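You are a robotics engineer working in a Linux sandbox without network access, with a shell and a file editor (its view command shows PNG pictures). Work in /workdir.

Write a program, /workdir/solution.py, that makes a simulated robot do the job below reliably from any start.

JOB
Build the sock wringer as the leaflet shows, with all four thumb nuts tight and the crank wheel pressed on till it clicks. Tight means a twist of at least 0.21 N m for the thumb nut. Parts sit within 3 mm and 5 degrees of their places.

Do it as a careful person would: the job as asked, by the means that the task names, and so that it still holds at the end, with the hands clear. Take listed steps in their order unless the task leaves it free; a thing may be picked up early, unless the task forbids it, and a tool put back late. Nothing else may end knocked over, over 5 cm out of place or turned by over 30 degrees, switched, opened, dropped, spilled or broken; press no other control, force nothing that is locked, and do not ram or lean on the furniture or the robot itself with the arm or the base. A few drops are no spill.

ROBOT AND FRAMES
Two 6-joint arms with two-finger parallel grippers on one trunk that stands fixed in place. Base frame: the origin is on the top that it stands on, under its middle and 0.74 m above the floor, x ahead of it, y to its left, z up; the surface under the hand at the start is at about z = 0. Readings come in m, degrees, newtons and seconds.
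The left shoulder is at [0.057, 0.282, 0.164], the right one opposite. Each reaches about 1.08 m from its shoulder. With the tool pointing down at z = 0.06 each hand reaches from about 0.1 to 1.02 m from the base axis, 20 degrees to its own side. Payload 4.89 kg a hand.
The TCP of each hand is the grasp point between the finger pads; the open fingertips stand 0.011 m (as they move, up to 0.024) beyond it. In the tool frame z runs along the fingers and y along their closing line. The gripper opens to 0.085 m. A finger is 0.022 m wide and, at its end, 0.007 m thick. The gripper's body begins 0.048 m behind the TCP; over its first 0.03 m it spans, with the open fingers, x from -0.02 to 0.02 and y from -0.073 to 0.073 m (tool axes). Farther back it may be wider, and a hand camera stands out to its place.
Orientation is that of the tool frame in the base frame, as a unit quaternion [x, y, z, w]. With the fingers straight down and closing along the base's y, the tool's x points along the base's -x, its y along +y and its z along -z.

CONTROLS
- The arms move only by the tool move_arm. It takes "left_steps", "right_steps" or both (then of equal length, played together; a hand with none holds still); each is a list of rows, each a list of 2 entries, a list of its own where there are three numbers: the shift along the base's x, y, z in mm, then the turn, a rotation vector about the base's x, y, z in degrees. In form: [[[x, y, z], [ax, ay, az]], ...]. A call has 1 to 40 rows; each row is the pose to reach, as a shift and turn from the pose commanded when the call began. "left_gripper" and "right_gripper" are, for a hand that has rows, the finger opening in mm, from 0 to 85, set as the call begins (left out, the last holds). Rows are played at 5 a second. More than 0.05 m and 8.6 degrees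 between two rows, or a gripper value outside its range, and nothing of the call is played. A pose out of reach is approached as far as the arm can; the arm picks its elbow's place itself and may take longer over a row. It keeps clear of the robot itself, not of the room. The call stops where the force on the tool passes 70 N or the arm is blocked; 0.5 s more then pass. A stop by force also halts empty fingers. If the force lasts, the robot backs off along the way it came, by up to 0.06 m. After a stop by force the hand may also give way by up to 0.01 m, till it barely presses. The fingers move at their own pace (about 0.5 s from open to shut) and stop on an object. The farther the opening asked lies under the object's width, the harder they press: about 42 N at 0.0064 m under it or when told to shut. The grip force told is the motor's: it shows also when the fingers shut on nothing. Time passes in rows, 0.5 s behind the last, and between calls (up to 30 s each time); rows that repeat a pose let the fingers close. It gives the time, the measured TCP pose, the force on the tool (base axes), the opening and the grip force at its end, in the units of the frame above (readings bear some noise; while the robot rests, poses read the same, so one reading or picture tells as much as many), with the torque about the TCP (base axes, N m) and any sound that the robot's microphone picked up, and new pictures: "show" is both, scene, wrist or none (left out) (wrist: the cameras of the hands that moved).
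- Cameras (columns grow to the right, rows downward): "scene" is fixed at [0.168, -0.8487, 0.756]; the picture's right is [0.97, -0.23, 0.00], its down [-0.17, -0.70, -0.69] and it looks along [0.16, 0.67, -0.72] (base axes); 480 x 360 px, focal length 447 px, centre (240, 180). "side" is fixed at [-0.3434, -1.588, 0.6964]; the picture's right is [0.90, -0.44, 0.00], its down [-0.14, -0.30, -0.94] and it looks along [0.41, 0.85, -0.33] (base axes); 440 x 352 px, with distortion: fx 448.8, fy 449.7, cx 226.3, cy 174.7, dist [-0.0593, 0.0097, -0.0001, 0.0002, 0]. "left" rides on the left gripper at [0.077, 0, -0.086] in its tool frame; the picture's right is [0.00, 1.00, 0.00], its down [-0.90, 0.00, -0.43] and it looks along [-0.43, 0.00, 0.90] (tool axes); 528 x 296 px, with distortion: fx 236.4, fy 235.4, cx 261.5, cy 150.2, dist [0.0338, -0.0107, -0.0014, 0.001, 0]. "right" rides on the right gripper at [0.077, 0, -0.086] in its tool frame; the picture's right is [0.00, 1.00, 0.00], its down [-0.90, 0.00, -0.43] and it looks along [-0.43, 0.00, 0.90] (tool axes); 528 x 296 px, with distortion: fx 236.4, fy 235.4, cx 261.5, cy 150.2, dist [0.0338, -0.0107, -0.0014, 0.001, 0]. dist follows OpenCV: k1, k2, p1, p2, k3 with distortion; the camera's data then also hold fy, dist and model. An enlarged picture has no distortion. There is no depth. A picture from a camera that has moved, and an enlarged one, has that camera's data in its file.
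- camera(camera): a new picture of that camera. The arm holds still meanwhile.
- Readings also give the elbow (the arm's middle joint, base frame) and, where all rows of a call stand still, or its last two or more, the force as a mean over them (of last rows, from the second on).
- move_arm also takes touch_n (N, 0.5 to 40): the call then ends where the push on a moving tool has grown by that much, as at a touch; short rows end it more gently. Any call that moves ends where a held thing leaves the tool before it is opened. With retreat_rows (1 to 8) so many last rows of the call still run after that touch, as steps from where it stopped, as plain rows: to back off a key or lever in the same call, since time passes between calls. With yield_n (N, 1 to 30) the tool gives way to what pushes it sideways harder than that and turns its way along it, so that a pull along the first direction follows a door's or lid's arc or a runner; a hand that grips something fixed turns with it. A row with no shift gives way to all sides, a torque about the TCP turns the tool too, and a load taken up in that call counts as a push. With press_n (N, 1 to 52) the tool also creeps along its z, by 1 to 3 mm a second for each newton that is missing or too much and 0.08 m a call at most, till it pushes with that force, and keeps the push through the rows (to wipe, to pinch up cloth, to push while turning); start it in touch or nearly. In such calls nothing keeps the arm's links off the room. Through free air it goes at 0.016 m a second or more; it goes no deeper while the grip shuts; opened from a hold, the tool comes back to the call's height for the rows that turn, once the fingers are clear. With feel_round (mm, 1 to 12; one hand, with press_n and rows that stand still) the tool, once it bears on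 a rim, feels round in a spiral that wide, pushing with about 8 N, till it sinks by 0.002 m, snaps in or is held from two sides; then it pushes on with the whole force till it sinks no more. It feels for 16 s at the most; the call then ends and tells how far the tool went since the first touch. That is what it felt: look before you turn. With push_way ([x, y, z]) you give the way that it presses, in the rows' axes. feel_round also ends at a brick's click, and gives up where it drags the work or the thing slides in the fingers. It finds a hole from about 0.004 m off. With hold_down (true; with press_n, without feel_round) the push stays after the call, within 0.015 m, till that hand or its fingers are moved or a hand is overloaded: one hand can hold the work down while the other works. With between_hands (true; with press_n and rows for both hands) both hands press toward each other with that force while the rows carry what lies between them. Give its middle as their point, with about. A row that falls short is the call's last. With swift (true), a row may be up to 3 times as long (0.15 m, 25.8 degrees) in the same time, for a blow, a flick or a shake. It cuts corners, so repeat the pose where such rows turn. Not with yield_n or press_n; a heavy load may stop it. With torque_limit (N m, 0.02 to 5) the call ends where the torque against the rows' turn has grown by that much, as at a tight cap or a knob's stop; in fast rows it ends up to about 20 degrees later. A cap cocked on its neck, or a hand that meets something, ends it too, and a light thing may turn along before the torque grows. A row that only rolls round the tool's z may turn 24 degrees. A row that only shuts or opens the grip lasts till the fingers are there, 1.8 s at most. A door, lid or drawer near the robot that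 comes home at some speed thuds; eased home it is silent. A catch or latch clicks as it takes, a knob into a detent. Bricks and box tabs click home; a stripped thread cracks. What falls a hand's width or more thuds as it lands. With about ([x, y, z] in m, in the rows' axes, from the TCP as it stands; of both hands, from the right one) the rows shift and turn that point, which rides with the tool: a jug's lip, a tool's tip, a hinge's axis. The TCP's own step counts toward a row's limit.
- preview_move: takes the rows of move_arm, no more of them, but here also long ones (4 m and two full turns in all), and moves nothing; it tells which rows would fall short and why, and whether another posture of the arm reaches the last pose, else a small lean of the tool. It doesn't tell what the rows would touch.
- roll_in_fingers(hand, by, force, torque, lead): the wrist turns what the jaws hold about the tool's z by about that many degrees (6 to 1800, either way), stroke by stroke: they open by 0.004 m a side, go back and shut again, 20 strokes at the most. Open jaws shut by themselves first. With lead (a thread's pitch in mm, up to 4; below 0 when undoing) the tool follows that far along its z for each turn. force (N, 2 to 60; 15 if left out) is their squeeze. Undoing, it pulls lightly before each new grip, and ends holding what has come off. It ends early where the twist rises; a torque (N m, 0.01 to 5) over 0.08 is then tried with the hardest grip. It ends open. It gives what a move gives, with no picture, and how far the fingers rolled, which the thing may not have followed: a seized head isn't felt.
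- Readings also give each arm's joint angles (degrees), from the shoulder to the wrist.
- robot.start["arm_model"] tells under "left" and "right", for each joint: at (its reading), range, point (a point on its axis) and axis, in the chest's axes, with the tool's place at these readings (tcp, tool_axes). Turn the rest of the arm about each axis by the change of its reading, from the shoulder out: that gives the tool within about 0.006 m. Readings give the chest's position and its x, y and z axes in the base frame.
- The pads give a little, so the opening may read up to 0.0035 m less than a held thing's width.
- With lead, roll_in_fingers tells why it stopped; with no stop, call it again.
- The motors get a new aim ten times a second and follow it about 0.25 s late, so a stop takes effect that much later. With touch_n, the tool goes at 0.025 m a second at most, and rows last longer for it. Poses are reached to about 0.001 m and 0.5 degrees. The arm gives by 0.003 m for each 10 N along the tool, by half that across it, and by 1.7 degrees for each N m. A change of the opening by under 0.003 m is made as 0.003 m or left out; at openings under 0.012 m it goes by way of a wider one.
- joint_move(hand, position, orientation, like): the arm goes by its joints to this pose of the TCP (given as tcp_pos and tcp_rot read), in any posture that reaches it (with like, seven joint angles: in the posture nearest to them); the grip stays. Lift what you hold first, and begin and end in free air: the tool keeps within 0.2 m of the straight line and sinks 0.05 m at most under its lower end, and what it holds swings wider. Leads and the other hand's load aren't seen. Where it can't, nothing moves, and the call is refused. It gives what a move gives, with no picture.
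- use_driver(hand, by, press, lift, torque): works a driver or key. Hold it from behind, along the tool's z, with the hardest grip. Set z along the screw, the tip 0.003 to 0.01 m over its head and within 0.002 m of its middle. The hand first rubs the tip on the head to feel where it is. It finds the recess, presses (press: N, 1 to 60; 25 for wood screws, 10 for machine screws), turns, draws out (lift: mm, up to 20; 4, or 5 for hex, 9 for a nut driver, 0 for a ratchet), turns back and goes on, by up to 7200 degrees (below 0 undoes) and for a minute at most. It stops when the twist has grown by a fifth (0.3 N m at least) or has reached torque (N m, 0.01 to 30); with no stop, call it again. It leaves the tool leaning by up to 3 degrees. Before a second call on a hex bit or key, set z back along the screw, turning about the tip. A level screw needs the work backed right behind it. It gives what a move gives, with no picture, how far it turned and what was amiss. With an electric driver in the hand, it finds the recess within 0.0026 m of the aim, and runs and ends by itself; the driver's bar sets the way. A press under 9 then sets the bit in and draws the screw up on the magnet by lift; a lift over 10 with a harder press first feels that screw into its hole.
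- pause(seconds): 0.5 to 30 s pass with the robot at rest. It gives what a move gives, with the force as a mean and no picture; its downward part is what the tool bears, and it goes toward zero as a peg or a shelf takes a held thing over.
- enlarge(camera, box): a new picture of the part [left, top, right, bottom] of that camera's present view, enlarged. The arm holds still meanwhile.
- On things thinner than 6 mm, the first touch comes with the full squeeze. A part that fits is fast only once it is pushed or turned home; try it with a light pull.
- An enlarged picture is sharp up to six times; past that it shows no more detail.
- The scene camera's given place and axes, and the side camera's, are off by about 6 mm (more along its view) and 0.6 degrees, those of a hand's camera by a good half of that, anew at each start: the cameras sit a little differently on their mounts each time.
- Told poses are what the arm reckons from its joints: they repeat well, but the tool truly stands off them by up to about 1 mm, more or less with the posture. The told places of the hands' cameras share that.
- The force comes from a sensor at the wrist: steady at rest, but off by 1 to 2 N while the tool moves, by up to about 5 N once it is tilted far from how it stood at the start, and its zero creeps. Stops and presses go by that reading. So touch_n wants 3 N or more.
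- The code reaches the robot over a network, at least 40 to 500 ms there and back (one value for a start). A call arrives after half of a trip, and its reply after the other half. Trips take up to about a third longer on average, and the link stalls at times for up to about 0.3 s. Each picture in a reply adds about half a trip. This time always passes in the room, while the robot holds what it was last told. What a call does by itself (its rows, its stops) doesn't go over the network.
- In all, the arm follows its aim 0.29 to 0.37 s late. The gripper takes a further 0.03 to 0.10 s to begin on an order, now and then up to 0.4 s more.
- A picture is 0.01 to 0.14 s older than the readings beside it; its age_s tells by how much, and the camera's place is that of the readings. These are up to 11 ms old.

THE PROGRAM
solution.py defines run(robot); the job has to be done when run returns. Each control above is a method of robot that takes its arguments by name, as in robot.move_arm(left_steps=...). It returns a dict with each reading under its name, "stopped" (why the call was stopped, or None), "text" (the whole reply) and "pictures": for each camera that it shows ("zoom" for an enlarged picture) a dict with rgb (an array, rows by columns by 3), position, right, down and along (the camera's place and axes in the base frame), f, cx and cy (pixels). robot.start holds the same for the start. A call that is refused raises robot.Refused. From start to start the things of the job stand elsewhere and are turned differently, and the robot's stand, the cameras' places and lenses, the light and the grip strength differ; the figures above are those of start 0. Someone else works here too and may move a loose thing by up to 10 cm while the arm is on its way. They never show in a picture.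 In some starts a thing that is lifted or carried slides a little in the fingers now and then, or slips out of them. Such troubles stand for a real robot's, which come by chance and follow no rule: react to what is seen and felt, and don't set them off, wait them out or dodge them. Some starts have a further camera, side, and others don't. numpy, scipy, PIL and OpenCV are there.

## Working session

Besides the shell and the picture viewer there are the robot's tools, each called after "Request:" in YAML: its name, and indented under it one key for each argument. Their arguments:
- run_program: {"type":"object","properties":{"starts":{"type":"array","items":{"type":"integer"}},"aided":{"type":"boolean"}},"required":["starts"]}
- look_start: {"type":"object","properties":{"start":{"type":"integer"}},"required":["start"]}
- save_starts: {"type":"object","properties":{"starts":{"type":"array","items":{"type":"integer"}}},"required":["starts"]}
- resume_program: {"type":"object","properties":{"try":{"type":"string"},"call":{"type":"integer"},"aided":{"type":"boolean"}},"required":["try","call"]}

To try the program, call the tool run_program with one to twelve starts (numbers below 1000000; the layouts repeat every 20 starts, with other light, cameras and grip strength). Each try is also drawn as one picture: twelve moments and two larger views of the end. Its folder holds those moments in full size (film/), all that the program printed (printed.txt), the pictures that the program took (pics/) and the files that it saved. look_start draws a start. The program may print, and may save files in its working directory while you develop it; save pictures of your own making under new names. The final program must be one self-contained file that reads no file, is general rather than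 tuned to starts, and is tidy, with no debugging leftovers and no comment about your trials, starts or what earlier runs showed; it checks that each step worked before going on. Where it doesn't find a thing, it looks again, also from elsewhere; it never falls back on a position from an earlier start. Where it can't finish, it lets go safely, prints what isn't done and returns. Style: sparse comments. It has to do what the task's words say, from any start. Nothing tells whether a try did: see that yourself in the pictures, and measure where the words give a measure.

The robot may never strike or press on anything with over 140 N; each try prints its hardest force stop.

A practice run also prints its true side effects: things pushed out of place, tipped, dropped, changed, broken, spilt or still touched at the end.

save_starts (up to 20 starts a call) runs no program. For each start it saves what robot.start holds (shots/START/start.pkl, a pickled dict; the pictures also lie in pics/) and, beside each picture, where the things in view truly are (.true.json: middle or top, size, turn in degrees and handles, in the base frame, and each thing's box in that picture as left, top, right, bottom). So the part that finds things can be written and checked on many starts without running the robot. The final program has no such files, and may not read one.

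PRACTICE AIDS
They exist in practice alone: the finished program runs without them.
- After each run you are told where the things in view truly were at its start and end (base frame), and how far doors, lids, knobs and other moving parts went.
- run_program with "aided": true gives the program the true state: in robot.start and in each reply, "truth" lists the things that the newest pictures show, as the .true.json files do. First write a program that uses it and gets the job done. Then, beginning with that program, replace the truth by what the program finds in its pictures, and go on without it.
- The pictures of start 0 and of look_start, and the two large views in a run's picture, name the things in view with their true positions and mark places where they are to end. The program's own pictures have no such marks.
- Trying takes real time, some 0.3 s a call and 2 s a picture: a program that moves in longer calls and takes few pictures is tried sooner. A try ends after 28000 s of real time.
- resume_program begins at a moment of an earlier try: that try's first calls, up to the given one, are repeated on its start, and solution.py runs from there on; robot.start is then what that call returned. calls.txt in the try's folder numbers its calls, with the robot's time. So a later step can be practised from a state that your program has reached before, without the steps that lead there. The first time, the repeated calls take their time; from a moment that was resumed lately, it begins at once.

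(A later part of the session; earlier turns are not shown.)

View /workdir/pics/a.png

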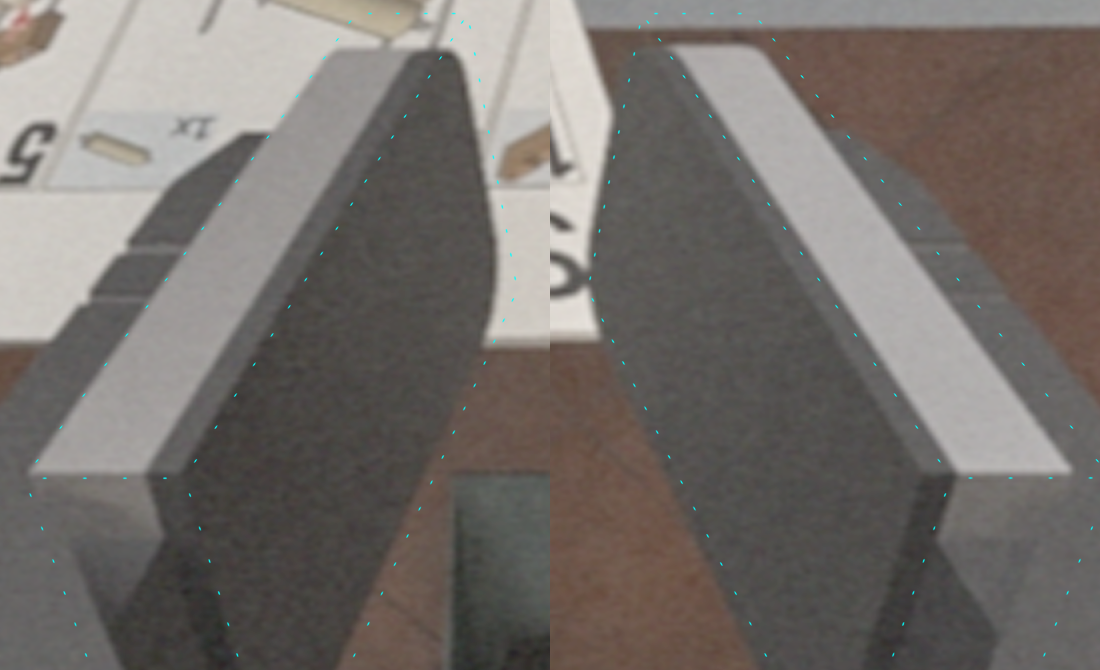

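```bash
cd /workdir; ls; wc -l src/*.py dev/*.py; cat src/a_geometry.py src/b_shapes.py
```

```text
data
dev
dump.py
pics
runs
shots
solution.py
src
start0
   117 src/a_geometry.py
   301 src/b_shapes.py
   256 src/c_fit.py
   151 src/d_find.py
   222 src/e_arm.py
   309 src/f_plan.py
   204 src/g_bench.py
   187 src/h_job.py
    10 dev/build.py
     3 dev/config.py
    44 dev/dims.py
    40 dev/explore_lib.py
   121 dev/hooks.py
    40 dev/lib.py
    16 dev/mont.py
    22 dev/mosaic.py
    10 dev/ov.py
    12 dev/t1.py
    24 dev/t10.py
    21 dev/t11.py
     4 dev/t12.py
    12 dev/t13.py
    12 dev/t14.py
     8 dev/t15.py
    38 dev/t16.py
    11 dev/t17.py
    17 dev/t18.py
    14 dev/t19.py
    32 dev/t2.py
    10 dev/t20.py
     8 dev/t21.py
     9 dev/t3.py
    25 dev/t4.py
    51 dev/t5.py
    46 dev/t6.py
    20 dev/t7.py
    21 dev/t8.py
    19 dev/t9.py
     9 dev/x1.py
  2476 total
"""Builds the sock wringer: finds each part by fitting its model to the hand cameras'
pictures, plans a clear grasp, sets the part in its place and checks that it sits."""
import functools
import itertools
from contextlib import suppress
from dataclasses import dataclass, field

import cv2
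import numpy as np
from scipy import ndimage
from scipy.spatial import cKDTree
from scipy.spatial.transform import Rotation

cv2.setNumThreads(1)

MM = 0.001
EX, EY, EZ = np.eye(3)


class Failure(Exception):
    """A step did not work."""


# ---------------------------------------------------------------- poses

def unit(v):
    v = np.asarray(v, float)
    return v / np.maximum(np.linalg.norm(v, axis=-1, keepdims=True), 1e-12)


def pose(rot=None, at=(0, 0, 0)):
    T = np.eye(4)
    if rot is not None:
        T[:3, :3] = rot
    T[:3, 3] = at
    return T


def rotation(vector):
    return cv2.Rodrigues(np.asarray(vector, float))[0]


def rotvec(R):
    return Rotation.from_matrix(R[:3, :3]).as_rotvec()


def turn(axis, degrees):
    return pose(rotation(unit(axis) * np.radians(degrees)))


def shift(x=0.0, y=0.0, z=0.0):
    return pose(at=(x, y, z))


def inv(T):
    return pose(T[:3, :3].T, -T[:3, :3].T @ T[:3, 3])


def apply(T, points):
    return np.asarray(points) @ T[:3, :3].T + T[:3, 3]


def moved(T, by):
    return pose(T[:3, :3], T[:3, 3] + by)


def placed(T, at):
    return pose(T[:3, :3], at)


def nudged(T, step):
    """T shifted by step[:3] and turned about its own origin by step[3:]."""
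    return pose(rotation(step[3:]) @ T[:3, :3], T[:3, 3] + step[:3])


def blend(A, B, t):
    return nudged(A, t * np.r_[B[:3, 3] - A[:3, 3], rotvec(B @ inv(A))])


def distance(A, B):
    return float(np.linalg.norm(A[:3, 3] - B[:3, 3]))


def angle(a, b):
    return float(np.degrees(np.arccos(np.clip(unit(a) @ unit(b), -1, 1))))


def tilt(T):
    """How far a tool pose is from pointing straight down."""
    return float(np.degrees(np.arccos(np.clip(-T[2, 2], -1, 1))))


def twist(A, B):
    trace = np.sum(A[:3, :3] * B[:3, :3])
    return float(np.degrees(np.arccos(np.clip((trace - 1) / 2, -1, 1))))


def heading(v):
    return float(np.degrees(np.arctan2(v[1], v[0])))


def aligning(a, b):
    """The least turn that takes direction a to direction b."""
    axis = np.cross(a, b)
    if np.linalg.norm(axis) < 1e-9:
        axis = np.cross(a, EX if abs(unit(a)[0]) < 0.9 else EY)
    return turn(axis, angle(a, b))


def frame(y, z, at=(0, 0, 0)):
    z = unit(z)
    y = unit(y - z * (z @ y))
    return pose(np.column_stack([np.cross(y, z), y, z]), at)


DOWN = frame(EY, -EZ)

# ---------------------------------------------------------------- models of the parts

class Shape:
    """Boxes and upright cylinders, with the edges that show in a picture. Built in mm."""

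    def __init__(self, step):
        self.step = step
        self.boxes, self.drums, self.outlines = [], [], []
        self.rows, self.skin_rows = [], []

    def line(self, a, b, n1, n2=None, weight=1.0, fillet=0.0):
        a, b = np.array(a, float), np.array(b, float)
        count = max(2, round(np.linalg.norm(b - a) / self.step))
        n2 = n1 if n2 is None else n2
        for t in (np.arange(count) + 0.5) / count:
            self.rows.append([*(a + t * (b - a)) * MM, *unit(b - a), *n1, *n2, weight, fillet * MM])

    def ring(self, centre, radius, face, wall=True, weight=1.0, fillet=0.0):
        count = max(14, round(2 * np.pi * radius / self.step))
        for a in np.arange(count) * 2 * np.pi / count:
            out = np.array([np.cos(a), np.sin(a), 0])
            self.rows.append([*(centre + radius * out) * MM, *np.cross(EZ, out), *face * EZ,
                              *(out if wall else face * EZ), weight, fillet * MM])

    def box(self, centre, size, edges=True, skin=True, fillet=0.0):
        centre, half = np.array(centre, float), np.array(size, float) / 2
        self.boxes.append((centre * MM, half * MM))
        axes = np.eye(3)
        for i, j, k in ((0, 1, 2), (1, 2, 0), (2, 0, 1)):
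            for s, t in itertools.product((-1, 1), repeat=2):
                mid = centre + s * half * axes[j] + t * half * axes[k]
                if edges:
                    run = (half[i] - fillet) * axes[i]
                    self.line(mid - run, mid + run, s * axes[j], t * axes[k], fillet=fillet)
            if skin:
                for s, u, v in itertools.product((-1, 1), self.spread(half[j]), self.spread(half[k])):
                    point = centre + s * half * axes[i] + u * axes[j] + v * axes[k]
                    self.skin_rows.append([*point * MM, *s * axes[i]])

    def drum(self, x, y, z0, z1, radius, rims=(True, True), skin=True, sides=True, fillet=0.0):
        self.drums.append((np.array([x, y, (z0 + z1) / 2]) * MM, radius * MM, (z1 - z0) / 2 * MM))
        for z, face, drawn in ((z0, -1, rims[0]), (z1, 1, rims[1])):
            if drawn:
                self.ring(np.array([x, y, z]), radius, face, fillet=fillet)
        if sides:
            self.outline(x, y, z0 + fillet, z1 - fillet, radius, radius)
        if skin:
            for a in np.radians(np.arange(0, 360, 30)):
                out = np.array([np.cos(a), np.sin(a), 0])
                for z in self.spread((z1 - z0) / 2):
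                    self.skin_rows.append([*([x, y, (z0 + z1) / 2 + z] + radius * out) * MM, *out])
                for (z, face), r in itertools.product(((z0, -1), (z1, 1)), (0.6, 0.8)):
                    self.skin_rows.append([*([x, y, z] + r * radius * out) * MM, *face * EZ])

    def outline(self, x, y, z0, z1, r0, r1, weight=1.0):
        count = max(2, round((z1 - z0) / self.step))
        for t in (np.arange(count) + 0.5) / count:
            self.outlines.append([x * MM, y * MM, (z0 + t * (z1 - z0)) * MM, (r0 + t * (r1 - r0)) * MM,
                                  (r1 - r0) / (z1 - z0), weight])

    def holes(self, places, heights, radius):
        for (x, y), (z, face) in itertools.product(places, zip(heights, (-1, 1))):
            self.ring(np.array([x, y, z]), radius, face, wall=False)

    def spread(self, half):
        count = max(2, round(half / self.step))
        return ((np.arange(count) + 0.5) / count * 2 - 1) * half

    def done(self, spacing=3 * MM):
        self.rows = np.array(self.rows).reshape(-1, 14)
        self.outlines = np.array(self.outlines).reshape(-1, 6)
        skin = np.array(self.skin_rows).reshape(-1, 6)
        self.skin, self.skin_normals = skin[:, :3], skin[:, 3:]
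        cloud = []
        for centre, half in self.boxes:
            grid = np.stack(np.meshgrid(*[np.linspace(-h, h, int(2 * h / spacing) + 2) for h in half]), -1)
            grid = grid.reshape(-1, 3)
            cloud.append(centre + grid[(np.abs(grid) > half - 1e-6).any(1)])
        for centre, radius, half in self.drums:
            heights = np.linspace(-half, half, int(2 * half / spacing) + 2)
            radii = np.linspace(0, radius, int(radius / spacing) + 2)[:-1]
            for r, z in [(radius, z) for z in heights] + list(itertools.product(radii, (-half, half))):
                a = np.linspace(0, 2 * np.pi, int(2 * np.pi * r / spacing) + 2, endpoint=False)
                cloud.append(centre + np.column_stack([r * np.cos(a), r * np.sin(a), np.full(len(a), z)]))
        self.cloud = np.vstack(cloud)
        self.reach = np.linalg.norm(self.cloud, axis=1).max()
        self.low, self.high = self.cloud.min(0), self.cloud.max(0)
        return self

    def depth(self, points):
        """Signed distance of points (own frame) from the surface."""
        best = np.full(points.shape[:-1], np.inf)
        x, y, z = np.moveaxis(points, -1, 0)
        for centre, half in self.boxes:
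            a, b, c = np.abs(x - centre[0]) - half[0], np.abs(y - centre[1]) - half[1], np.abs(z - centre[2]) - half[2]
            outside = np.sqrt(np.maximum(a, 0) ** 2 + np.maximum(b, 0) ** 2 + np.maximum(c, 0) ** 2)
            best = np.minimum(best, outside + np.minimum(np.maximum(np.maximum(a, b), c), 0))
        for centre, radius, half in self.drums:
            a, b = np.hypot(x - centre[0], y - centre[1]) - radius, np.abs(z - centre[2]) - half
            best = np.minimum(best, np.hypot(np.maximum(a, 0), np.maximum(b, 0)) + np.minimum(np.maximum(a, b), 0))
        return best

    def hides(self, points, eye, grow):
        """Which points (own frame) are hidden from the eye by this shape, grown by a margin."""
        ray = eye - points
        ray = np.where(np.abs(ray) < 1e-9, 1e-9, ray)
        hidden = np.zeros(len(points), bool)
        for centre, half in self.boxes:
            a, b = (centre - half - grow - points) / ray, (centre + half + grow - points) / ray
            hidden |= np.maximum(np.minimum(a, b).max(1), 0) < np.minimum(np.maximum(a, b).min(1), 1)
        for centre, radius, half in self.drums:
            p = points - centre
            qa = ray[:, 0] ** 2 + ray[:, 1] ** 2
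            mid = -(p[:, 0] * ray[:, 0] + p[:, 1] * ray[:, 1]) / qa
            square = mid ** 2 - (p[:, 0] ** 2 + p[:, 1] ** 2 - (radius + grow) ** 2) / qa
            root = np.sqrt(np.maximum(square, 0))
            a, b = (-half - grow - p[:, 2]) / ray[:, 2], (half + grow - p[:, 2]) / ray[:, 2]
            near = np.maximum(np.maximum(np.minimum(a, b), mid - root), 0)
            hidden |= near < np.minimum(np.minimum(np.maximum(a, b), mid + root), 1)
        return hidden

    def edges(self, eye):
        """Points, tangents and weights of the edges seen from the eye."""
        rows = self.rows
        sight = unit(eye - rows[:, :3])
        f1, f2 = np.sum(sight * rows[:, 6:9], 1), np.sum(sight * rows[:, 9:12], 1)
        outer = np.minimum(f1, f2) < 0.03
        # An inner edge right beside the outline can't be told from it.
        seen = (np.maximum(f1, f2) > 0.06) & (outer | (np.minimum(f1, f2) > 0.1))
        points, weights = rows[:, :3], rows[:, 12]
        if rows[:, 13].any():
            both = rows[:, 6:9] + rows[:, 9:12]
            out = unit(np.cross(rows[:, 3:6], sight))
            out *= np.sign(np.sum(out * both, 1))[:, None]
            points = points + rows[:, 13:] * (np.where(outer[:, None], out, unit(both)) - both)
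            weights = weights * np.where(outer | (rows[:, 13] < 0.6 * MM), 1, 0.15)
        found = [np.column_stack([points, rows[:, 3:6], weights, rows[:, :3]])[seen]]
        lines = self.outlines
        if len(lines):
            away = eye - lines[:, :3]
            span = np.hypot(away[:, 0], away[:, 1])
            ratio = (lines[:, 3] + lines[:, 4] * away[:, 2]) / np.maximum(span, 1e-9)
            seen = (np.abs(ratio) < 0.9) & (span > 0.2 * np.abs(away[:, 2]))
            for side in (-1, 1):
                a = np.arctan2(away[:, 1], away[:, 0]) + side * np.arccos(np.clip(ratio, -1, 1))
                out = np.column_stack([np.cos(a), np.sin(a), 0 * a])
                points = lines[:, :3] + lines[:, 3:4] * out
                found.append(np.column_stack([points, unit(EZ + lines[:, 4:5] * out), lines[:, 5], points])[seen])
        found = np.vstack(found)
        if len(self.boxes) + len(self.drums) > 1:
            found = found[~self.hides(found[:, 7:], eye, -0.3 * MM)]
        return found[:, :3], found[:, 3:6], found[:, 6]


STUD_X, STUD_Y, STUD_TOP, DECK, BOARD = 80, 29, 139, 15, 8


def make_base():
    s = Shape(4)
    s.box((0, 0, 8.7), (221.2, 110.4, 12), fillet=3.2)
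    for x, y in itertools.product((-STUD_X, STUD_X), (-STUD_Y, STUD_Y)):
        s.drum(x, y, 0, STUD_TOP, 3, rims=(False, False), skin=False, sides=False)
        s.outline(x, y, DECK + 5, STUD_TOP - 8, 2.8, 2.8, 0.6)
    for x, y in itertools.product((-49, 49), (-31, 31)):
        s.box((x, y, DECK + 2), (20, 3, 4), edges=False, skin=False)
    return s.done()


def make_block():
    s = Shape(3)
    top, notch, mouth = 18.5, 4.6, 6.5
    s.box((0, 0, -5.5), (80, 18, 26), edges=False)
    for side in (-1, 1):
        s.box((side * 23, 0, 0), (34, 18, 37), edges=False)
        for face in (-1, 1):
            y, out = face * 9, face * EY
            s.line((side * mouth, y, top), (side * 40, y, top), out, EZ)
            s.line((side * 40, y, -top), (side * 40, y, top), out, side * EX)
            s.line((side * 40, -9, face * top), (side * 40, 9, face * top), face * EZ, side * EX)
            s.line((0, y, -top), (side * 40, y, -top), out, -EZ)
            s.line((side * notch, y, top - 6.4), (side * notch, y, top - 2), out)
            for a, b in ((0, 45), (45, 90)):
                s.line(*[(side * notch * np.sin(t), y, top - 6.4 - notch * np.cos(t)) for t in np.radians([a, b])], out)
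        s.line((side * mouth, -9, top), (side * mouth, 9, top), EZ, weight=0.5)
    s.holes([(-STUD_Y, 0), (STUD_Y, 0)], (-top, top), 3.5)
    return s.done()


def make_plate():
    s = Shape(3)
    s.box((0, 0, 0), (80, 18, 10))
    s.holes([(-STUD_Y, 0), (STUD_Y, 0)], (-5, 5), 3.5)
    return s.done()


def make_spring():
    s = Shape(2)
    s.drum(0, 0, -8, 8, 9)
    s.holes([(0, 0)], (-8, 8), 3.65)
    return s.done()


def make_nut():
    s = Shape(2)
    s.drum(0, 0, -2.5, 7.5, 13.6)
    s.drum(0, 0, -7.5, -2.5, 7, rims=(True, False), skin=False)
    s.holes([(0, 0)], (-7.5, 7.5), 3.2)
    return s.done()


def make_roller(driven):
    s = Shape(4)
    end = 107 if driven else 91
    s.drum(0, 0, -68.8, 68.8, 18, fillet=0.5)
    s.drum(0, 0, -91, end, 4, rims=(False, False), skin=False, sides=False)
    s.outline(0, 0, -90, end - 1, 3.6, 3.6, 0.5)
    for z, face in ((-91, -1), (end, 1)):
        s.ring(np.array([0, 0, z]), 3.6, face, weight=0.5, fillet=1)
    if driven:
        s.drum(0, 0, 91.5, 94.5, 7, skin=False)
    return s.done()


def make_bridge():
    s = Shape(4)
    for side in (-1, 1):
        s.box((side * STUD_X, 0, 0), (18, 80, 10))
        for face in (-1, 1):
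            s.line((-71, side * 11, face * 5), (71, side * 11, face * 5), side * EY, face * EZ)
    s.box((0, 0, 0), (150, 22, 10), edges=False)
    s.box((0, 0, 9), (100, 16, 16), fillet=2)
    s.holes(list(itertools.product((-STUD_X, STUD_X), (-STUD_Y, STUD_Y))), (-5, 5), 3.6)
    return s.done()


def make_tray():
    s = Shape(4)
    s.box((0, 0, 0), (128, 56, 10), edges=False)
    for side, face in itertools.product((-1, 1), repeat=2):
        s.line((-57, side * 28, face * 5), (57, side * 28, face * 5), side * EY, face * EZ, fillet=0.8)
        s.line((side * 64, -21, face * 5), (side * 64, 21, face * 5), side * EX, face * EZ, fillet=0.8)
    return s.done()


def make_crank():
    s = Shape(3)
    s.drum(0, 0, -6, 6, 26.9, fillet=1.3)
    s.drum(0, 0, -18, -6, 10, rims=(True, False), skin=False)
    s.drum(18, 0, 6, 28.3, 5.3, rims=(False, False), skin=False, sides=False)
    s.outline(18, 0, 7, 25, 5.2, 6.3, 2)
    s.ring(np.array([18, 0, 28.3]), 6.3, 1, weight=2, fillet=3)
    return s.done()


def make_board(length, width):
    s = Shape(12)
    s.box((0, 0, 0), (length, width, BOARD))
    return s.done(0.05)


def make_leaflet():
    s = Shape(12)
    s.box((0, 0, 0), (2, 420, 297))
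    s.done(0.05)
    s.boxes.append((np.array([0.06, 0, -0.06]), np.array([0.06, 0.21, 0.1])))
    return s


@dataclass
class Kind:
    """A kind of thing. Its tint is a middle and a spread (see View.tints); its rests are the
    ways it can lie: axis and degrees of tilt, and the span of headings that look different."""
    shape: Shape
    count: int
    tint: tuple
    rests: list
    round: bool = False


GREEN = ((-0.28, -0.17, -0.3), (0.19, 0.13, 1.5))
SLATE = ((-0.02, 0.03, -0.4), (0.07, 0.07, 0.5))
KINDS = {
    "leaflet": Kind(make_leaflet(), 1, ((0.05, -0.07, 0.6), (0.12, 0.12, 0.55)), [(EY, 30, 20)]),
    "base": Kind(make_base(), 1, GREEN, [(EX, 0, 180)]),
    "parts board": Kind(make_board(300, 250), 1, SLATE, [(EX, 0, 180)]),
    "roller board": Kind(make_board(320, 250), 1, SLATE, [(EX, 0, 180)]),
    "drive roller": Kind(make_roller(True), 1, ((0.7, -0.09, -0.5), (0.35, 0.16, 1.5)), [(EY, 90, 360)], True),
    "lower roller": Kind(make_roller(False), 1, ((0.11, -0.2, 0.1), (0.09, 0.11, 1.2)), [(EY, 90, 180)], True),
    "bridge": Kind(make_bridge(), 1, GREEN, [(EX, 0, 180)]),
    "tray": Kind(make_tray(), 1, ((0.04, -0.04, 0.6), (0.09, 0.09, 0.55)), [(EX, 0, 180)]),
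    "block": Kind(make_block(), 4, ((0.26, -0.35, 0), (0.16, 0.15, 2)), [(EX, 0, 180), (EX, 90, 360)]),
    "crank": Kind(make_crank(), 1, ((0.01, 0, -0.8), (0.09, 0.09, 0.75)), [(EX, 0, 360), (EY, 36, 360)]),
    "nut": Kind(make_nut(), 4, ((0.17, -0.6, 0), (0.2, 0.33, 2)), [(EY, 0, 1), (EY, 40, 360)], True),
    "spring": Kind(make_spring(), 4, ((0.6, -0.53, -0.3), (0.27, 0.25, 2)),
                   [(EY, 0, 1), (EY, 30, 360), (EY, 90, 180)], True),
    "plate": Kind(make_plate(), 2, ((0.03, -0.02, 0.3), (0.13, 0.13, 1.2)), [(EX, 0, 180)]),
}
SHAPES = {name: kind.shape for name, kind in KINDS.items()}
BOARDS = ("roller board", "parts board")
FIXTURES = ("leaflet", "base", *BOARDS)
```

```bash
cd /workdir; cat src/c_fit.py src/d_find.py
```

```text
# ---------------------------------------------------------------- pictures and model fitting

def stitch(tiles):
    """One picture, with its focal length and centre, from enlargements taken from the same place."""
    f = min(tile["f"] for tile in tiles)
    maps = [np.array([[1, 0, 0.5 - t["cx"]], [0, 1, 0.5 - t["cy"]]]) * f / t["f"] for t in tiles]
    if len(tiles) == 1:
        return np.asarray(tiles[0]["rgb"]), f, -maps[0][:, 2]
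    height, width = tiles[0]["rgb"].shape[:2]
    low = np.ceil(np.min([m[:, 2] for m in maps], 0))
    size = tuple(int(n) for n in np.max([m @ (width, height, 1) for m in maps], 0) - low)
    ramps = [np.minimum(np.arange(n), np.arange(n)[::-1]) + 0.01 for n in (height, width)]
    feather = np.minimum(np.minimum.outer(*ramps), 30).astype(np.float32)
    total, weight = 0, 0
    for tile, m in zip(tiles, maps):
        m[:, 2] -= low
        share = cv2.warpAffine(feather, m, size)[..., None] + 1e-6
        total = total + share * cv2.warpAffine(tile["rgb"], m, size, borderMode=cv2.BORDER_REPLICATE)
        weight = weight + share
    return np.uint8(total / weight + 0.5), f, -low


def camera_pose(picture):
    return frame(np.array(picture["down"], float), picture["along"], picture["position"])


class View:
    """An undistorted picture with its camera; `covers` lists the (shape, pose) of the hand in it."""

    def __init__(self, tiles, mount, covers=()):
        self.rgb, self.f, self.centre = stitch(tiles)
        self.told = camera_pose(tiles[0])
        self.pose = self.told @ mount
        self.covers = list(covers)
        self.blurs = {}

    def tints(self):
        """Log red/green, log blue/green and log brightness, all against the picture's grey."""
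        logs = np.log(self.blurred(1) + 6)
        tints = np.dstack([logs[..., 0] - logs[..., 1], logs[..., 2] - logs[..., 1], logs[..., 1]])
        some = tints[::5, ::5].reshape(-1, 3)
        grey = some[(np.abs(some[:, :2]) < 0.2).all(1)]
        return tints - np.median(grey if len(grey) > 50 else some, axis=0)

    @property
    def eye(self):
        return self.pose[:3, 3]

    def local(self, points):
        return (points - self.eye) @ self.pose[:3, :3]

    def pixels(self, local):
        return self.centre + self.f * local[..., :2] / np.maximum(local[..., 2:], 1e-3)

    def project(self, points):
        return self.pixels(self.local(points))

    def ground(self, pixels, height):
        rays = np.column_stack([(pixels - self.centre) / self.f, np.ones(len(pixels))]) @ self.pose[:3, :3].T
        return self.eye + rays * ((height - self.eye[2]) / np.minimum(rays[:, 2], -1e-3))[:, None]

    def inside(self, pixels, margin=2):
        size = np.array(self.rgb.shape[1::-1])
        return ((pixels > margin) & (pixels < size - 1 - margin)).all(-1)

    def blurred(self, sigma):
        level = max(0, round(2 * np.log2(max(sigma, 0.7) / 0.7)))
        if level not in self.blurs:
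            self.blurs[level] = cv2.GaussianBlur(self.rgb.astype(np.float32), (0, 0), 0.7 * 2 ** (level / 2))
        return self.blurs[level]

    def unhidden(self, points, others):
        keep = np.ones(len(points), bool)
        if not len(points):
            return keep
        middle = points.mean(0)
        size = np.linalg.norm(points - middle, axis=1).max()
        sight = self.eye - middle
        for shape, T in [*others, *self.covers]:
            along = np.clip((T[:3, 3] - middle) @ sight / (sight @ sight), 0, 1)
            if np.linalg.norm(middle + along * sight - T[:3, 3]) < size + shape.reach:
                back = inv(T)
                keep &= ~shape.hides(apply(back, points), apply(back, self.eye), 0.4 * MM)
        return keep

    def edges(self, shape, T):
        """The edge points of a shape that face the camera: own frame, pixel, normal in the picture, weight."""
        own, tangents, weights = shape.edges(apply(inv(T), self.eye))
        points = apply(T, own)
        local = self.local(points)
        pixels = self.pixels(local)
        along = self.project(points + tangents @ T[:3, :3].T * MM) - pixels
        keep = (local[:, 2] > 0.02) & (np.linalg.norm(along, axis=1) > 0.15 * self.f * MM / np.abs(local[:, 2]))
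        return own[keep], pixels[keep], unit(along[keep, ::-1] * (1, -1)), weights[keep]

    def outline(self, shape, T, others=()):
        """Those edge points that lie in the picture and behind nothing."""
        found = self.edges(shape, T)
        keep = self.inside(found[1])
        keep[keep] = self.unhidden(apply(T, found[0][keep]), others)
        return [part[keep] for part in found]

    def faces(self, shape, T):
        """Points on the faces of a shape that look towards the camera."""
        sight = unit(apply(inv(T), self.eye) - shape.skin)
        return apply(T, shape.skin[np.sum(sight * shape.skin_normals, 1) > 0.35])


def sample(image, pixels):
    flat = pixels.reshape(len(pixels), -1, 2).astype(np.float32)
    values = cv2.remap(image, flat[..., 0], flat[..., 1], cv2.INTER_LINEAR, borderMode=cv2.BORDER_REPLICATE)
    return values.reshape(pixels.shape[:-1] + image.shape[2:])


def find_edges(view, pixels, normals, reach):
    """For each point the offset along its normal to the likeliest edge, and that edge's strength (0..1)."""
    step = max(0.6, reach / 7)
    count = max(3, int(np.ceil(reach / step))) + 2
    offsets = np.arange(-count, count + 1) * step
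    tangents = normals[:, ::-1] * (1, -1)
    grid = (pixels[:, None, None] + offsets[None, :, None, None] * normals[:, None, None]
            + np.array([-1, 0, 1])[None, None, :, None] * max(1.5, step) * tangents[:, None, None])
    values = sample(view.blurred(0.8 * step), grid)
    profile = values.mean(2)
    slope = np.linalg.norm(profile[:, 2:] - profile[:, :-2], axis=-1) / max(1.0, 1.6 * min(step, 1.0))
    across = np.linalg.norm(values[:, 1:-1, 2] - values[:, 1:-1, 0], axis=-1) * step / max(1.5, step)
    floor = 2.0 + 0.035 * profile[:, 1:-1].mean(-1)
    strength = slope ** 2 / (slope ** 2 + floor ** 2 + 2 * across ** 2)
    before, here, after = slope[:, :-2], slope[:, 1:-1], slope[:, 2:]
    peaks = (here >= before) & (here > after)
    nearness = np.exp(-0.5 * (offsets[2:-2] / max(0.8 * reach, 1.5)) ** 2)
    merit = peaks * strength[:, 1:-1] * (here + 1) ** 0.3 * nearness
    rows, best = np.arange(len(pixels)), merit.argmax(1)
    a, b, c = before[rows, best], here[rows, best], after[rows, best]
    fine = np.clip(0.5 * (a - c) / np.minimum(a - 2 * b + c, -1e-6), -0.5, 0.5)
    return offsets[2:-2][best] + fine * step, strength[:, 1:-1][rows, best] * peaks[rows, best]


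def match(view, shape, T, others, reach):
    """Pairs the shape's edge points with edges of the picture, at most `reach` metres off."""
    own, pixels, normals, weights = view.outline(shape, T, others)
    if len(own) < 4:
        return None
    scale = view.f / np.median(view.local(apply(T, own))[:, 2])
    offsets, strength = find_edges(view, pixels, normals, reach * scale)
    return dict(view=view, own=own, normals=normals, goal=np.sum(pixels * normals, 1) + offsets,
                strength=strength, weights=weights, scale=scale)


def misfit(m, T):
    """Residuals (m) of a match, with their slopes for a nudge of the shape and of the camera."""
    view = m["view"]
    points = apply(T, m["own"])
    local = view.local(points)
    residuals = (np.sum(view.pixels(local) * m["normals"], 1) - m["goal"]) / m["scale"]
    g = np.column_stack([m["normals"], -np.sum(m["normals"] * local[:, :2], 1) / local[:, 2]])
    g *= view.f / local[:, 2:] / m["scale"]
    world = g @ view.pose[:3, :3].T
    return residuals, np.hstack([world, np.cross(points - T[:3, 3], world)]), -np.hstack([g, np.cross(local, g)])


def trust(m, residuals, reach):
    spread = max(0.35 * reach, 0.7 / m["scale"])
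    noise = 0.1 * MM + 0.6 / m["scale"]
    shared = min(1.0, 30 / len(residuals))
    return shared * m["weights"] * m["strength"] / (1 + (residuals / spread) ** 2) ** 2 / noise ** 2


@dataclass
class Fit:
    pose: np.ndarray
    support: float = 0.0
    count: int = 0
    colour: float = 0.0

    @property
    def score(self):
        return self.support + 0.6 * self.colour


def stiffness(shifts, turns, axes=None):
    """A prior's weights from its spreads (mm, degrees) along the given axes."""
    spread = np.r_[np.broadcast_to(shifts, 3) * MM, np.radians(np.broadcast_to(turns, 3))]
    basis = np.kron(np.eye(2), np.eye(3) if axes is None else axes[:3, :3])
    return basis @ np.diag(spread ** -2.0) @ basis.T


LOOSE = stiffness(3, 8)
FLAT = stiffness((5, 5, 0.03), (0.01, 0.01, 5))


def fit(shape, start, views, others=(), reaches=(3, 2, 1.2, 0.7, 0.5), prior=LOOSE, anchor=None):
    """Draws the shape's pose to the edges in the views, from coarse to fine."""
    T = start
    anchor = start if anchor is None else anchor
    for reach in np.array(reaches) * MM:
        matches = [m for m in (match(v, shape, T, others, reach) for v in views) if m]
        for _ in range(3):
            H, b = prior.copy(), prior @ np.r_[T[:3, 3] - anchor[:3, 3], rotvec(T @ inv(anchor))]
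            for m in matches:
                residuals, J, _ = misfit(m, T)
                weighted = J.T * trust(m, residuals, reach)
                H += weighted @ J
                b += weighted @ residuals
            T = nudged(T, -np.linalg.solve(H, b))
    return judge(shape, T, views, others)


def judge(shape, T, views, others=()):
    """The share of the shape's visible edges that the pictures bear out."""
    good = total = count = 0
    for view in views:
        m = match(view, shape, T, others, 0.8 * MM)
        if m:
            residuals = misfit(m, T)[0]
            slack = 0.25 * MM + 0.5 / m["scale"]
            good += np.sum(m["weights"] * m["strength"] * np.exp(-0.5 * (residuals / slack) ** 2))
            total += m["weights"].sum()
            count += len(residuals)
    return Fit(T, good / max(total, 8.0), count)


def adjust(mount, base, views, others, reaches, prior):
    """Draws the camera's seat on its mount and the base's pose together to the edges in the views."""
    T = base
    for reach in np.array(reaches) * MM:
        for view in views:
            view.pose = view.told @ mount
        matches = [m for m in (match(v, SHAPES["base"], T, others, reach) for v in views) if m]
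        for _ in range(3):
            H, b = np.zeros((12, 12)), np.zeros(12)
            H[:6, :6], H[6:, 6:] = stiffness((20, 20, 0.02), (0.01, 0.01, 5)), prior
            b[:6] = H[:6, :6] @ np.r_[T[:3, 3] - base[:3, 3], rotvec(T @ inv(base))]
            b[6:] = prior @ np.r_[mount[:3, 3], rotvec(mount)]
            for m in matches:
                residuals, J, C = misfit(m, T)
                J = np.hstack([J, C])
                weighted = J.T * trust(m, residuals, reach) * 2
                H += weighted @ J
                b += weighted @ residuals
            step = -np.linalg.solve(H, b)
            T, mount = nudged(T, step[:6]), mount @ nudged(np.eye(4), step[6:])
            for view in views:
                view.pose = view.told @ mount
    return mount, judge(SHAPES["base"], T, views, others)


def calibrate(base, views, others):
    """The camera's true seat on its mount, and the base's pose, from views of the base."""
    mount, fitted = adjust(np.eye(4), base, views, others, (7, 6, 5, 4, 3), stiffness(4, 0.01))
    starts = [mount @ shift(x * MM, y * MM) @ turn(EY, -0.18 * x) @ turn(EX, 0.18 * y)
              for x, y in itertools.product((0, -2.5, 2.5), repeat=2)]
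    results = [adjust(start, fitted.pose, views, others, (2.5, 2, 1.2, 0.8, 0.6), stiffness(4, 0.3)) for start in starts]
    mount, fitted = max(results, key=lambda result: result[1].support)
    return adjust(mount, fitted.pose, views, others, (1, 0.7, 0.5), stiffness(4, 0.3))
# ---------------------------------------------------------------- finding things

def likeness(kind, tints):
    middle, spread = kind.tint
    return np.exp(-0.7 * np.sum(((tints - np.float32(middle)) / np.float32(spread)) ** 2, -1) ** 2)


def resting(shape, R, x, y, ground):
    return placed(R, (x, y, ground - (shape.cloud @ R[2, :3]).min()))


def edge_field(view, shrink):
    """Each pixel's edge strength, as a complex number that points at twice the edge's angle."""
    image = cv2.resize(view.rgb, None, fx=shrink, fy=shrink, interpolation=cv2.INTER_AREA)
    image = cv2.GaussianBlur(image.astype(np.float32), (0, 0), 0.8)
    slopes = cv2.Sobel(image, -1, 1, 0) / 4 + 1j * cv2.Sobel(image, -1, 0, 1) / 4
    edges = np.sum(slopes ** 2, -1)
    return (edges / (np.abs(edges) + (4 + 0.09 * image.mean(-1)) ** 2)).astype(np.complex64)


def search(kind, view, region, ground, others):
    """Slides the kind's outline over a region (low and high corner); gives (score, pose) of the peaks."""
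    shape, pad = kind.shape, 250
    grain = max(1.4 * MM, shape.reach / 35)
    middle = np.r_[np.mean(region, 0), 0]
    shrink = min(1.0, max(view.eye[2], view.local(middle)[2] * (np.ptp(region, axis=0).max() < 0.3)) / view.f / grain)
    edges = edge_field(view, shrink)
    tints = cv2.resize(view.tints, edges.shape[::-1], interpolation=cv2.INTER_AREA)
    colours = np.pad(likeness(kind, tints), pad)
    edges = np.pad(edges, pad)
    height, width = edges.shape
    step = np.clip(15 * np.floor(np.degrees(2.6 * grain / shape.reach) / 11), 5, 30)
    rests = [[resting(shape, turn(EZ, yaw) @ turn(axis, tilt), 0, 0, 0) for yaw in np.arange(0, span, step) - span // 2]
             for axis, tilt, span in kind.rests]
    cell = min(44 * grain, 0.15)
    cells = [np.linspace(a, b, int(np.ceil((b - a) / cell)) * 2 + 1)[1::2] for a, b in zip(*region)]
    found = []
    for x, y in itertools.product(*cells):
        spot = np.array([x, y, ground(x, y)])
        top = spot + rests[0][0][:3, 3]
        corners = view.project(top + np.array([(1, 1, 0), (1, -1, 0), (-1, 1, 0), (-1, -1, 0)]) * cell / 2)
        if view.local(top)[2] < 0.05 or angle(view.eye - top, EZ) > 58 or not view.inside(corners, -20).any():
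            continue
        low, high = (np.clip(f(corners, 0) * shrink, -30, (width - 2 * pad + 30, height - 2 * pad + 30)).astype(int) + pad
                     for f in (np.min, np.max))
        if ndimage.uniform_filter(colours[low[1]:high[1] + 1, low[0]:high[0] + 1], 5).max() < 0.3:
            continue
        u, v = np.meshgrid(np.arange(low[0], high[0] + 1), np.arange(low[1], high[1] + 1))
        places = (v * width + u).ravel()[:, None]
        for turns in rests:
            scores = []
            for rest in turns:
                T = moved(rest, spot)
                centre = view.project(T[:3, 3])
                _, pixels, normals, weights = view.edges(shape, T)
                skip = len(pixels) // 70 + 1
                offsets = np.rint((pixels[::skip] - centre) * shrink).astype(int) @ (1, width)
                pattern = weights[::skip] * (normals[::skip] @ (1, -1j)) ** 2 / max(weights[::skip].sum(), 1)
                score = (edges.take(places + offsets, mode="clip") @ pattern.astype(np.complex64)).real
                faces = view.faces(shape, T)
                offsets = np.rint((view.project(faces[::len(faces) // 25 + 1]) - centre) * shrink).astype(int) @ (1, width)
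                scores.append(score + 0.6 * colours.take(places + offsets, mode="clip").sum(1) / max(len(offsets), 1))
            best = np.max(scores, 0).reshape(u.shape)
            for i in np.flatnonzero((best == ndimage.maximum_filter(best, 7)) & (best > 0.45)):
                rest = turns[np.argmax(np.array(scores)[:, i])]
                pixel = (np.array([[u.flat[i], v.flat[i]]]) - pad + 0.5) / shrink - 0.5
                at = view.ground(pixel, spot[2] + rest[2, 3])[0]
                at = view.ground(pixel, ground(*at[:2]) + rest[2, 3])[0]
                if view.unhidden(at[None] + (0, 0, 0.01), others)[0]:
                    found.append((best.flat[i], placed(rest, at)))
    return found


def rate(kind, fitted, views, others):
    """Adds to a fit how much of the thing's faces has the kind's colour."""
    shares = []
    for view in views:
        faces = view.faces(kind.shape, fitted.pose)
        faces = faces[view.inside(view.project(faces))]
        faces = faces[view.unhidden(faces, others)]
        if len(faces):
            shares.append(likeness(kind, sample(view.tints, view.project(faces)[None])[0]))
    fitted.colour = float(np.concatenate(shares).mean()) if shares else 0.0
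    return fitted


def showing(views, T, shape):
    return [v for v in views if v.local(T[:3, 3])[2] > 0.03
            and v.inside(v.project(T[:3, 3]), -v.f * shape.reach / v.local(T[:3, 3])[2] * 0.5)]


def spun(T, views):
    """The crank's pose, turned about its axis till its handle lies where the views show wood."""
    turns = [T @ turn(EZ, a) for a in range(0, 360, 6)]
    handles = np.array([apply(U, [(0.018, 0, z) for z in (0.01, 0.015, 0.02, 0.025)]) for U in turns])
    wood = sum(likeness(KINDS["block"], sample(v.tints, v.project(handles))).sum(1) for v in views)
    return turns[np.argmax(ndimage.gaussian_filter1d(wood, 1.5, mode="wrap"))] if views else T


def refine(kind, T, views, others, thorough=False):
    """The best fit near a rough pose; a thorough one also starts from tilted and turned poses."""
    shape, views = kind.shape, showing(views, T, kind.shape)
    coarse = max(1.0, shape.reach / 0.06)
    reaches = (4 * coarse, 2.5 * coarse, 1.5, 1, 0.6)
    if any(kind is KINDS[name] for name in FIXTURES):
        return rate(kind, fit(shape, T, views, others, (7 * coarse, *reaches), FLAT), views, others)
    if kind is KINDS["crank"]:
        T = spun(fit(shape, spun(T, views), views, others, reaches).pose, views)
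    best = rate(kind, fit(shape, T, views, others, reaches), views, others)
    if thorough:
        steps = [np.r_[0, 0, z, 0, 0, 0] for z in (-0.004, 0.004)]
        lean = np.radians(10 if shape.reach > 0.04 else 20)
        steps += [np.r_[0, 0, 0, s * lean * unit(v)] for s in (-1, 1) for v in (T[:3, 0], T[:3, 1], T[:3, 2])]
        for step in steps:
            other = rate(kind, fit(shape, nudged(T, step), views, others, reaches), views, others)
            best = other if other.score > best.score + 0.01 else best
    return best


def overlap(shape, T, other, U):
    """Whether two things would share their room."""
    if distance(T, U) > shape.reach + other.reach:
        return False
    if shape.reach > other.reach:
        shape, T, other, U = other, U, shape, T
    return other.depth(apply(inv(U) @ T, 0.65 * shape.cloud[::2])).min() < 0


def detect(name, views, region, ground, others, count):
    """Up to `count` things of a kind in a region, the surest first."""
    kind = KINDS[name]
    hints = sorted((hint for v in views for hint in search(kind, v, region, ground, others)), key=lambda h: -h[0])
    solid = [o for o in others if name in BOARDS or all(o[0] is not SHAPES[b] for b in BOARDS)]
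    tried, fits = [], []
    for _, T in hints:
        if len(tried) >= 5 * count + (15 if name in BOARDS else 5):
            break
        near = [U for U in tried if distance(T, U) < 0.5 * kind.shape.reach]
        if len(near) >= 4 or any(angle(T[:3, 2], U[:3, 2]) < 20 and (kind.round or abs(T[:3, 0] @ U[:3, 0]) > 0.95)
                                 and distance(T, U) < 0.006 for U in near):
            continue
        if not any(overlap(kind.shape, T, *other) for other in solid):
            tried.append(T)
            fits.append(refine(kind, T, views, others))
    chosen = []
    for f in sorted(fits, key=lambda f: -f.support * f.count ** 0.5 if name in FIXTURES else -f.score):
        known = solid + [(kind.shape, g.pose) for g in chosen]
        if len(chosen) < count and not any(overlap(kind.shape, f.pose, *other) for other in known):
            chosen.append(f if f.support > 0.5 else refine(kind, f.pose, views, others, thorough=True))
    return chosen
```

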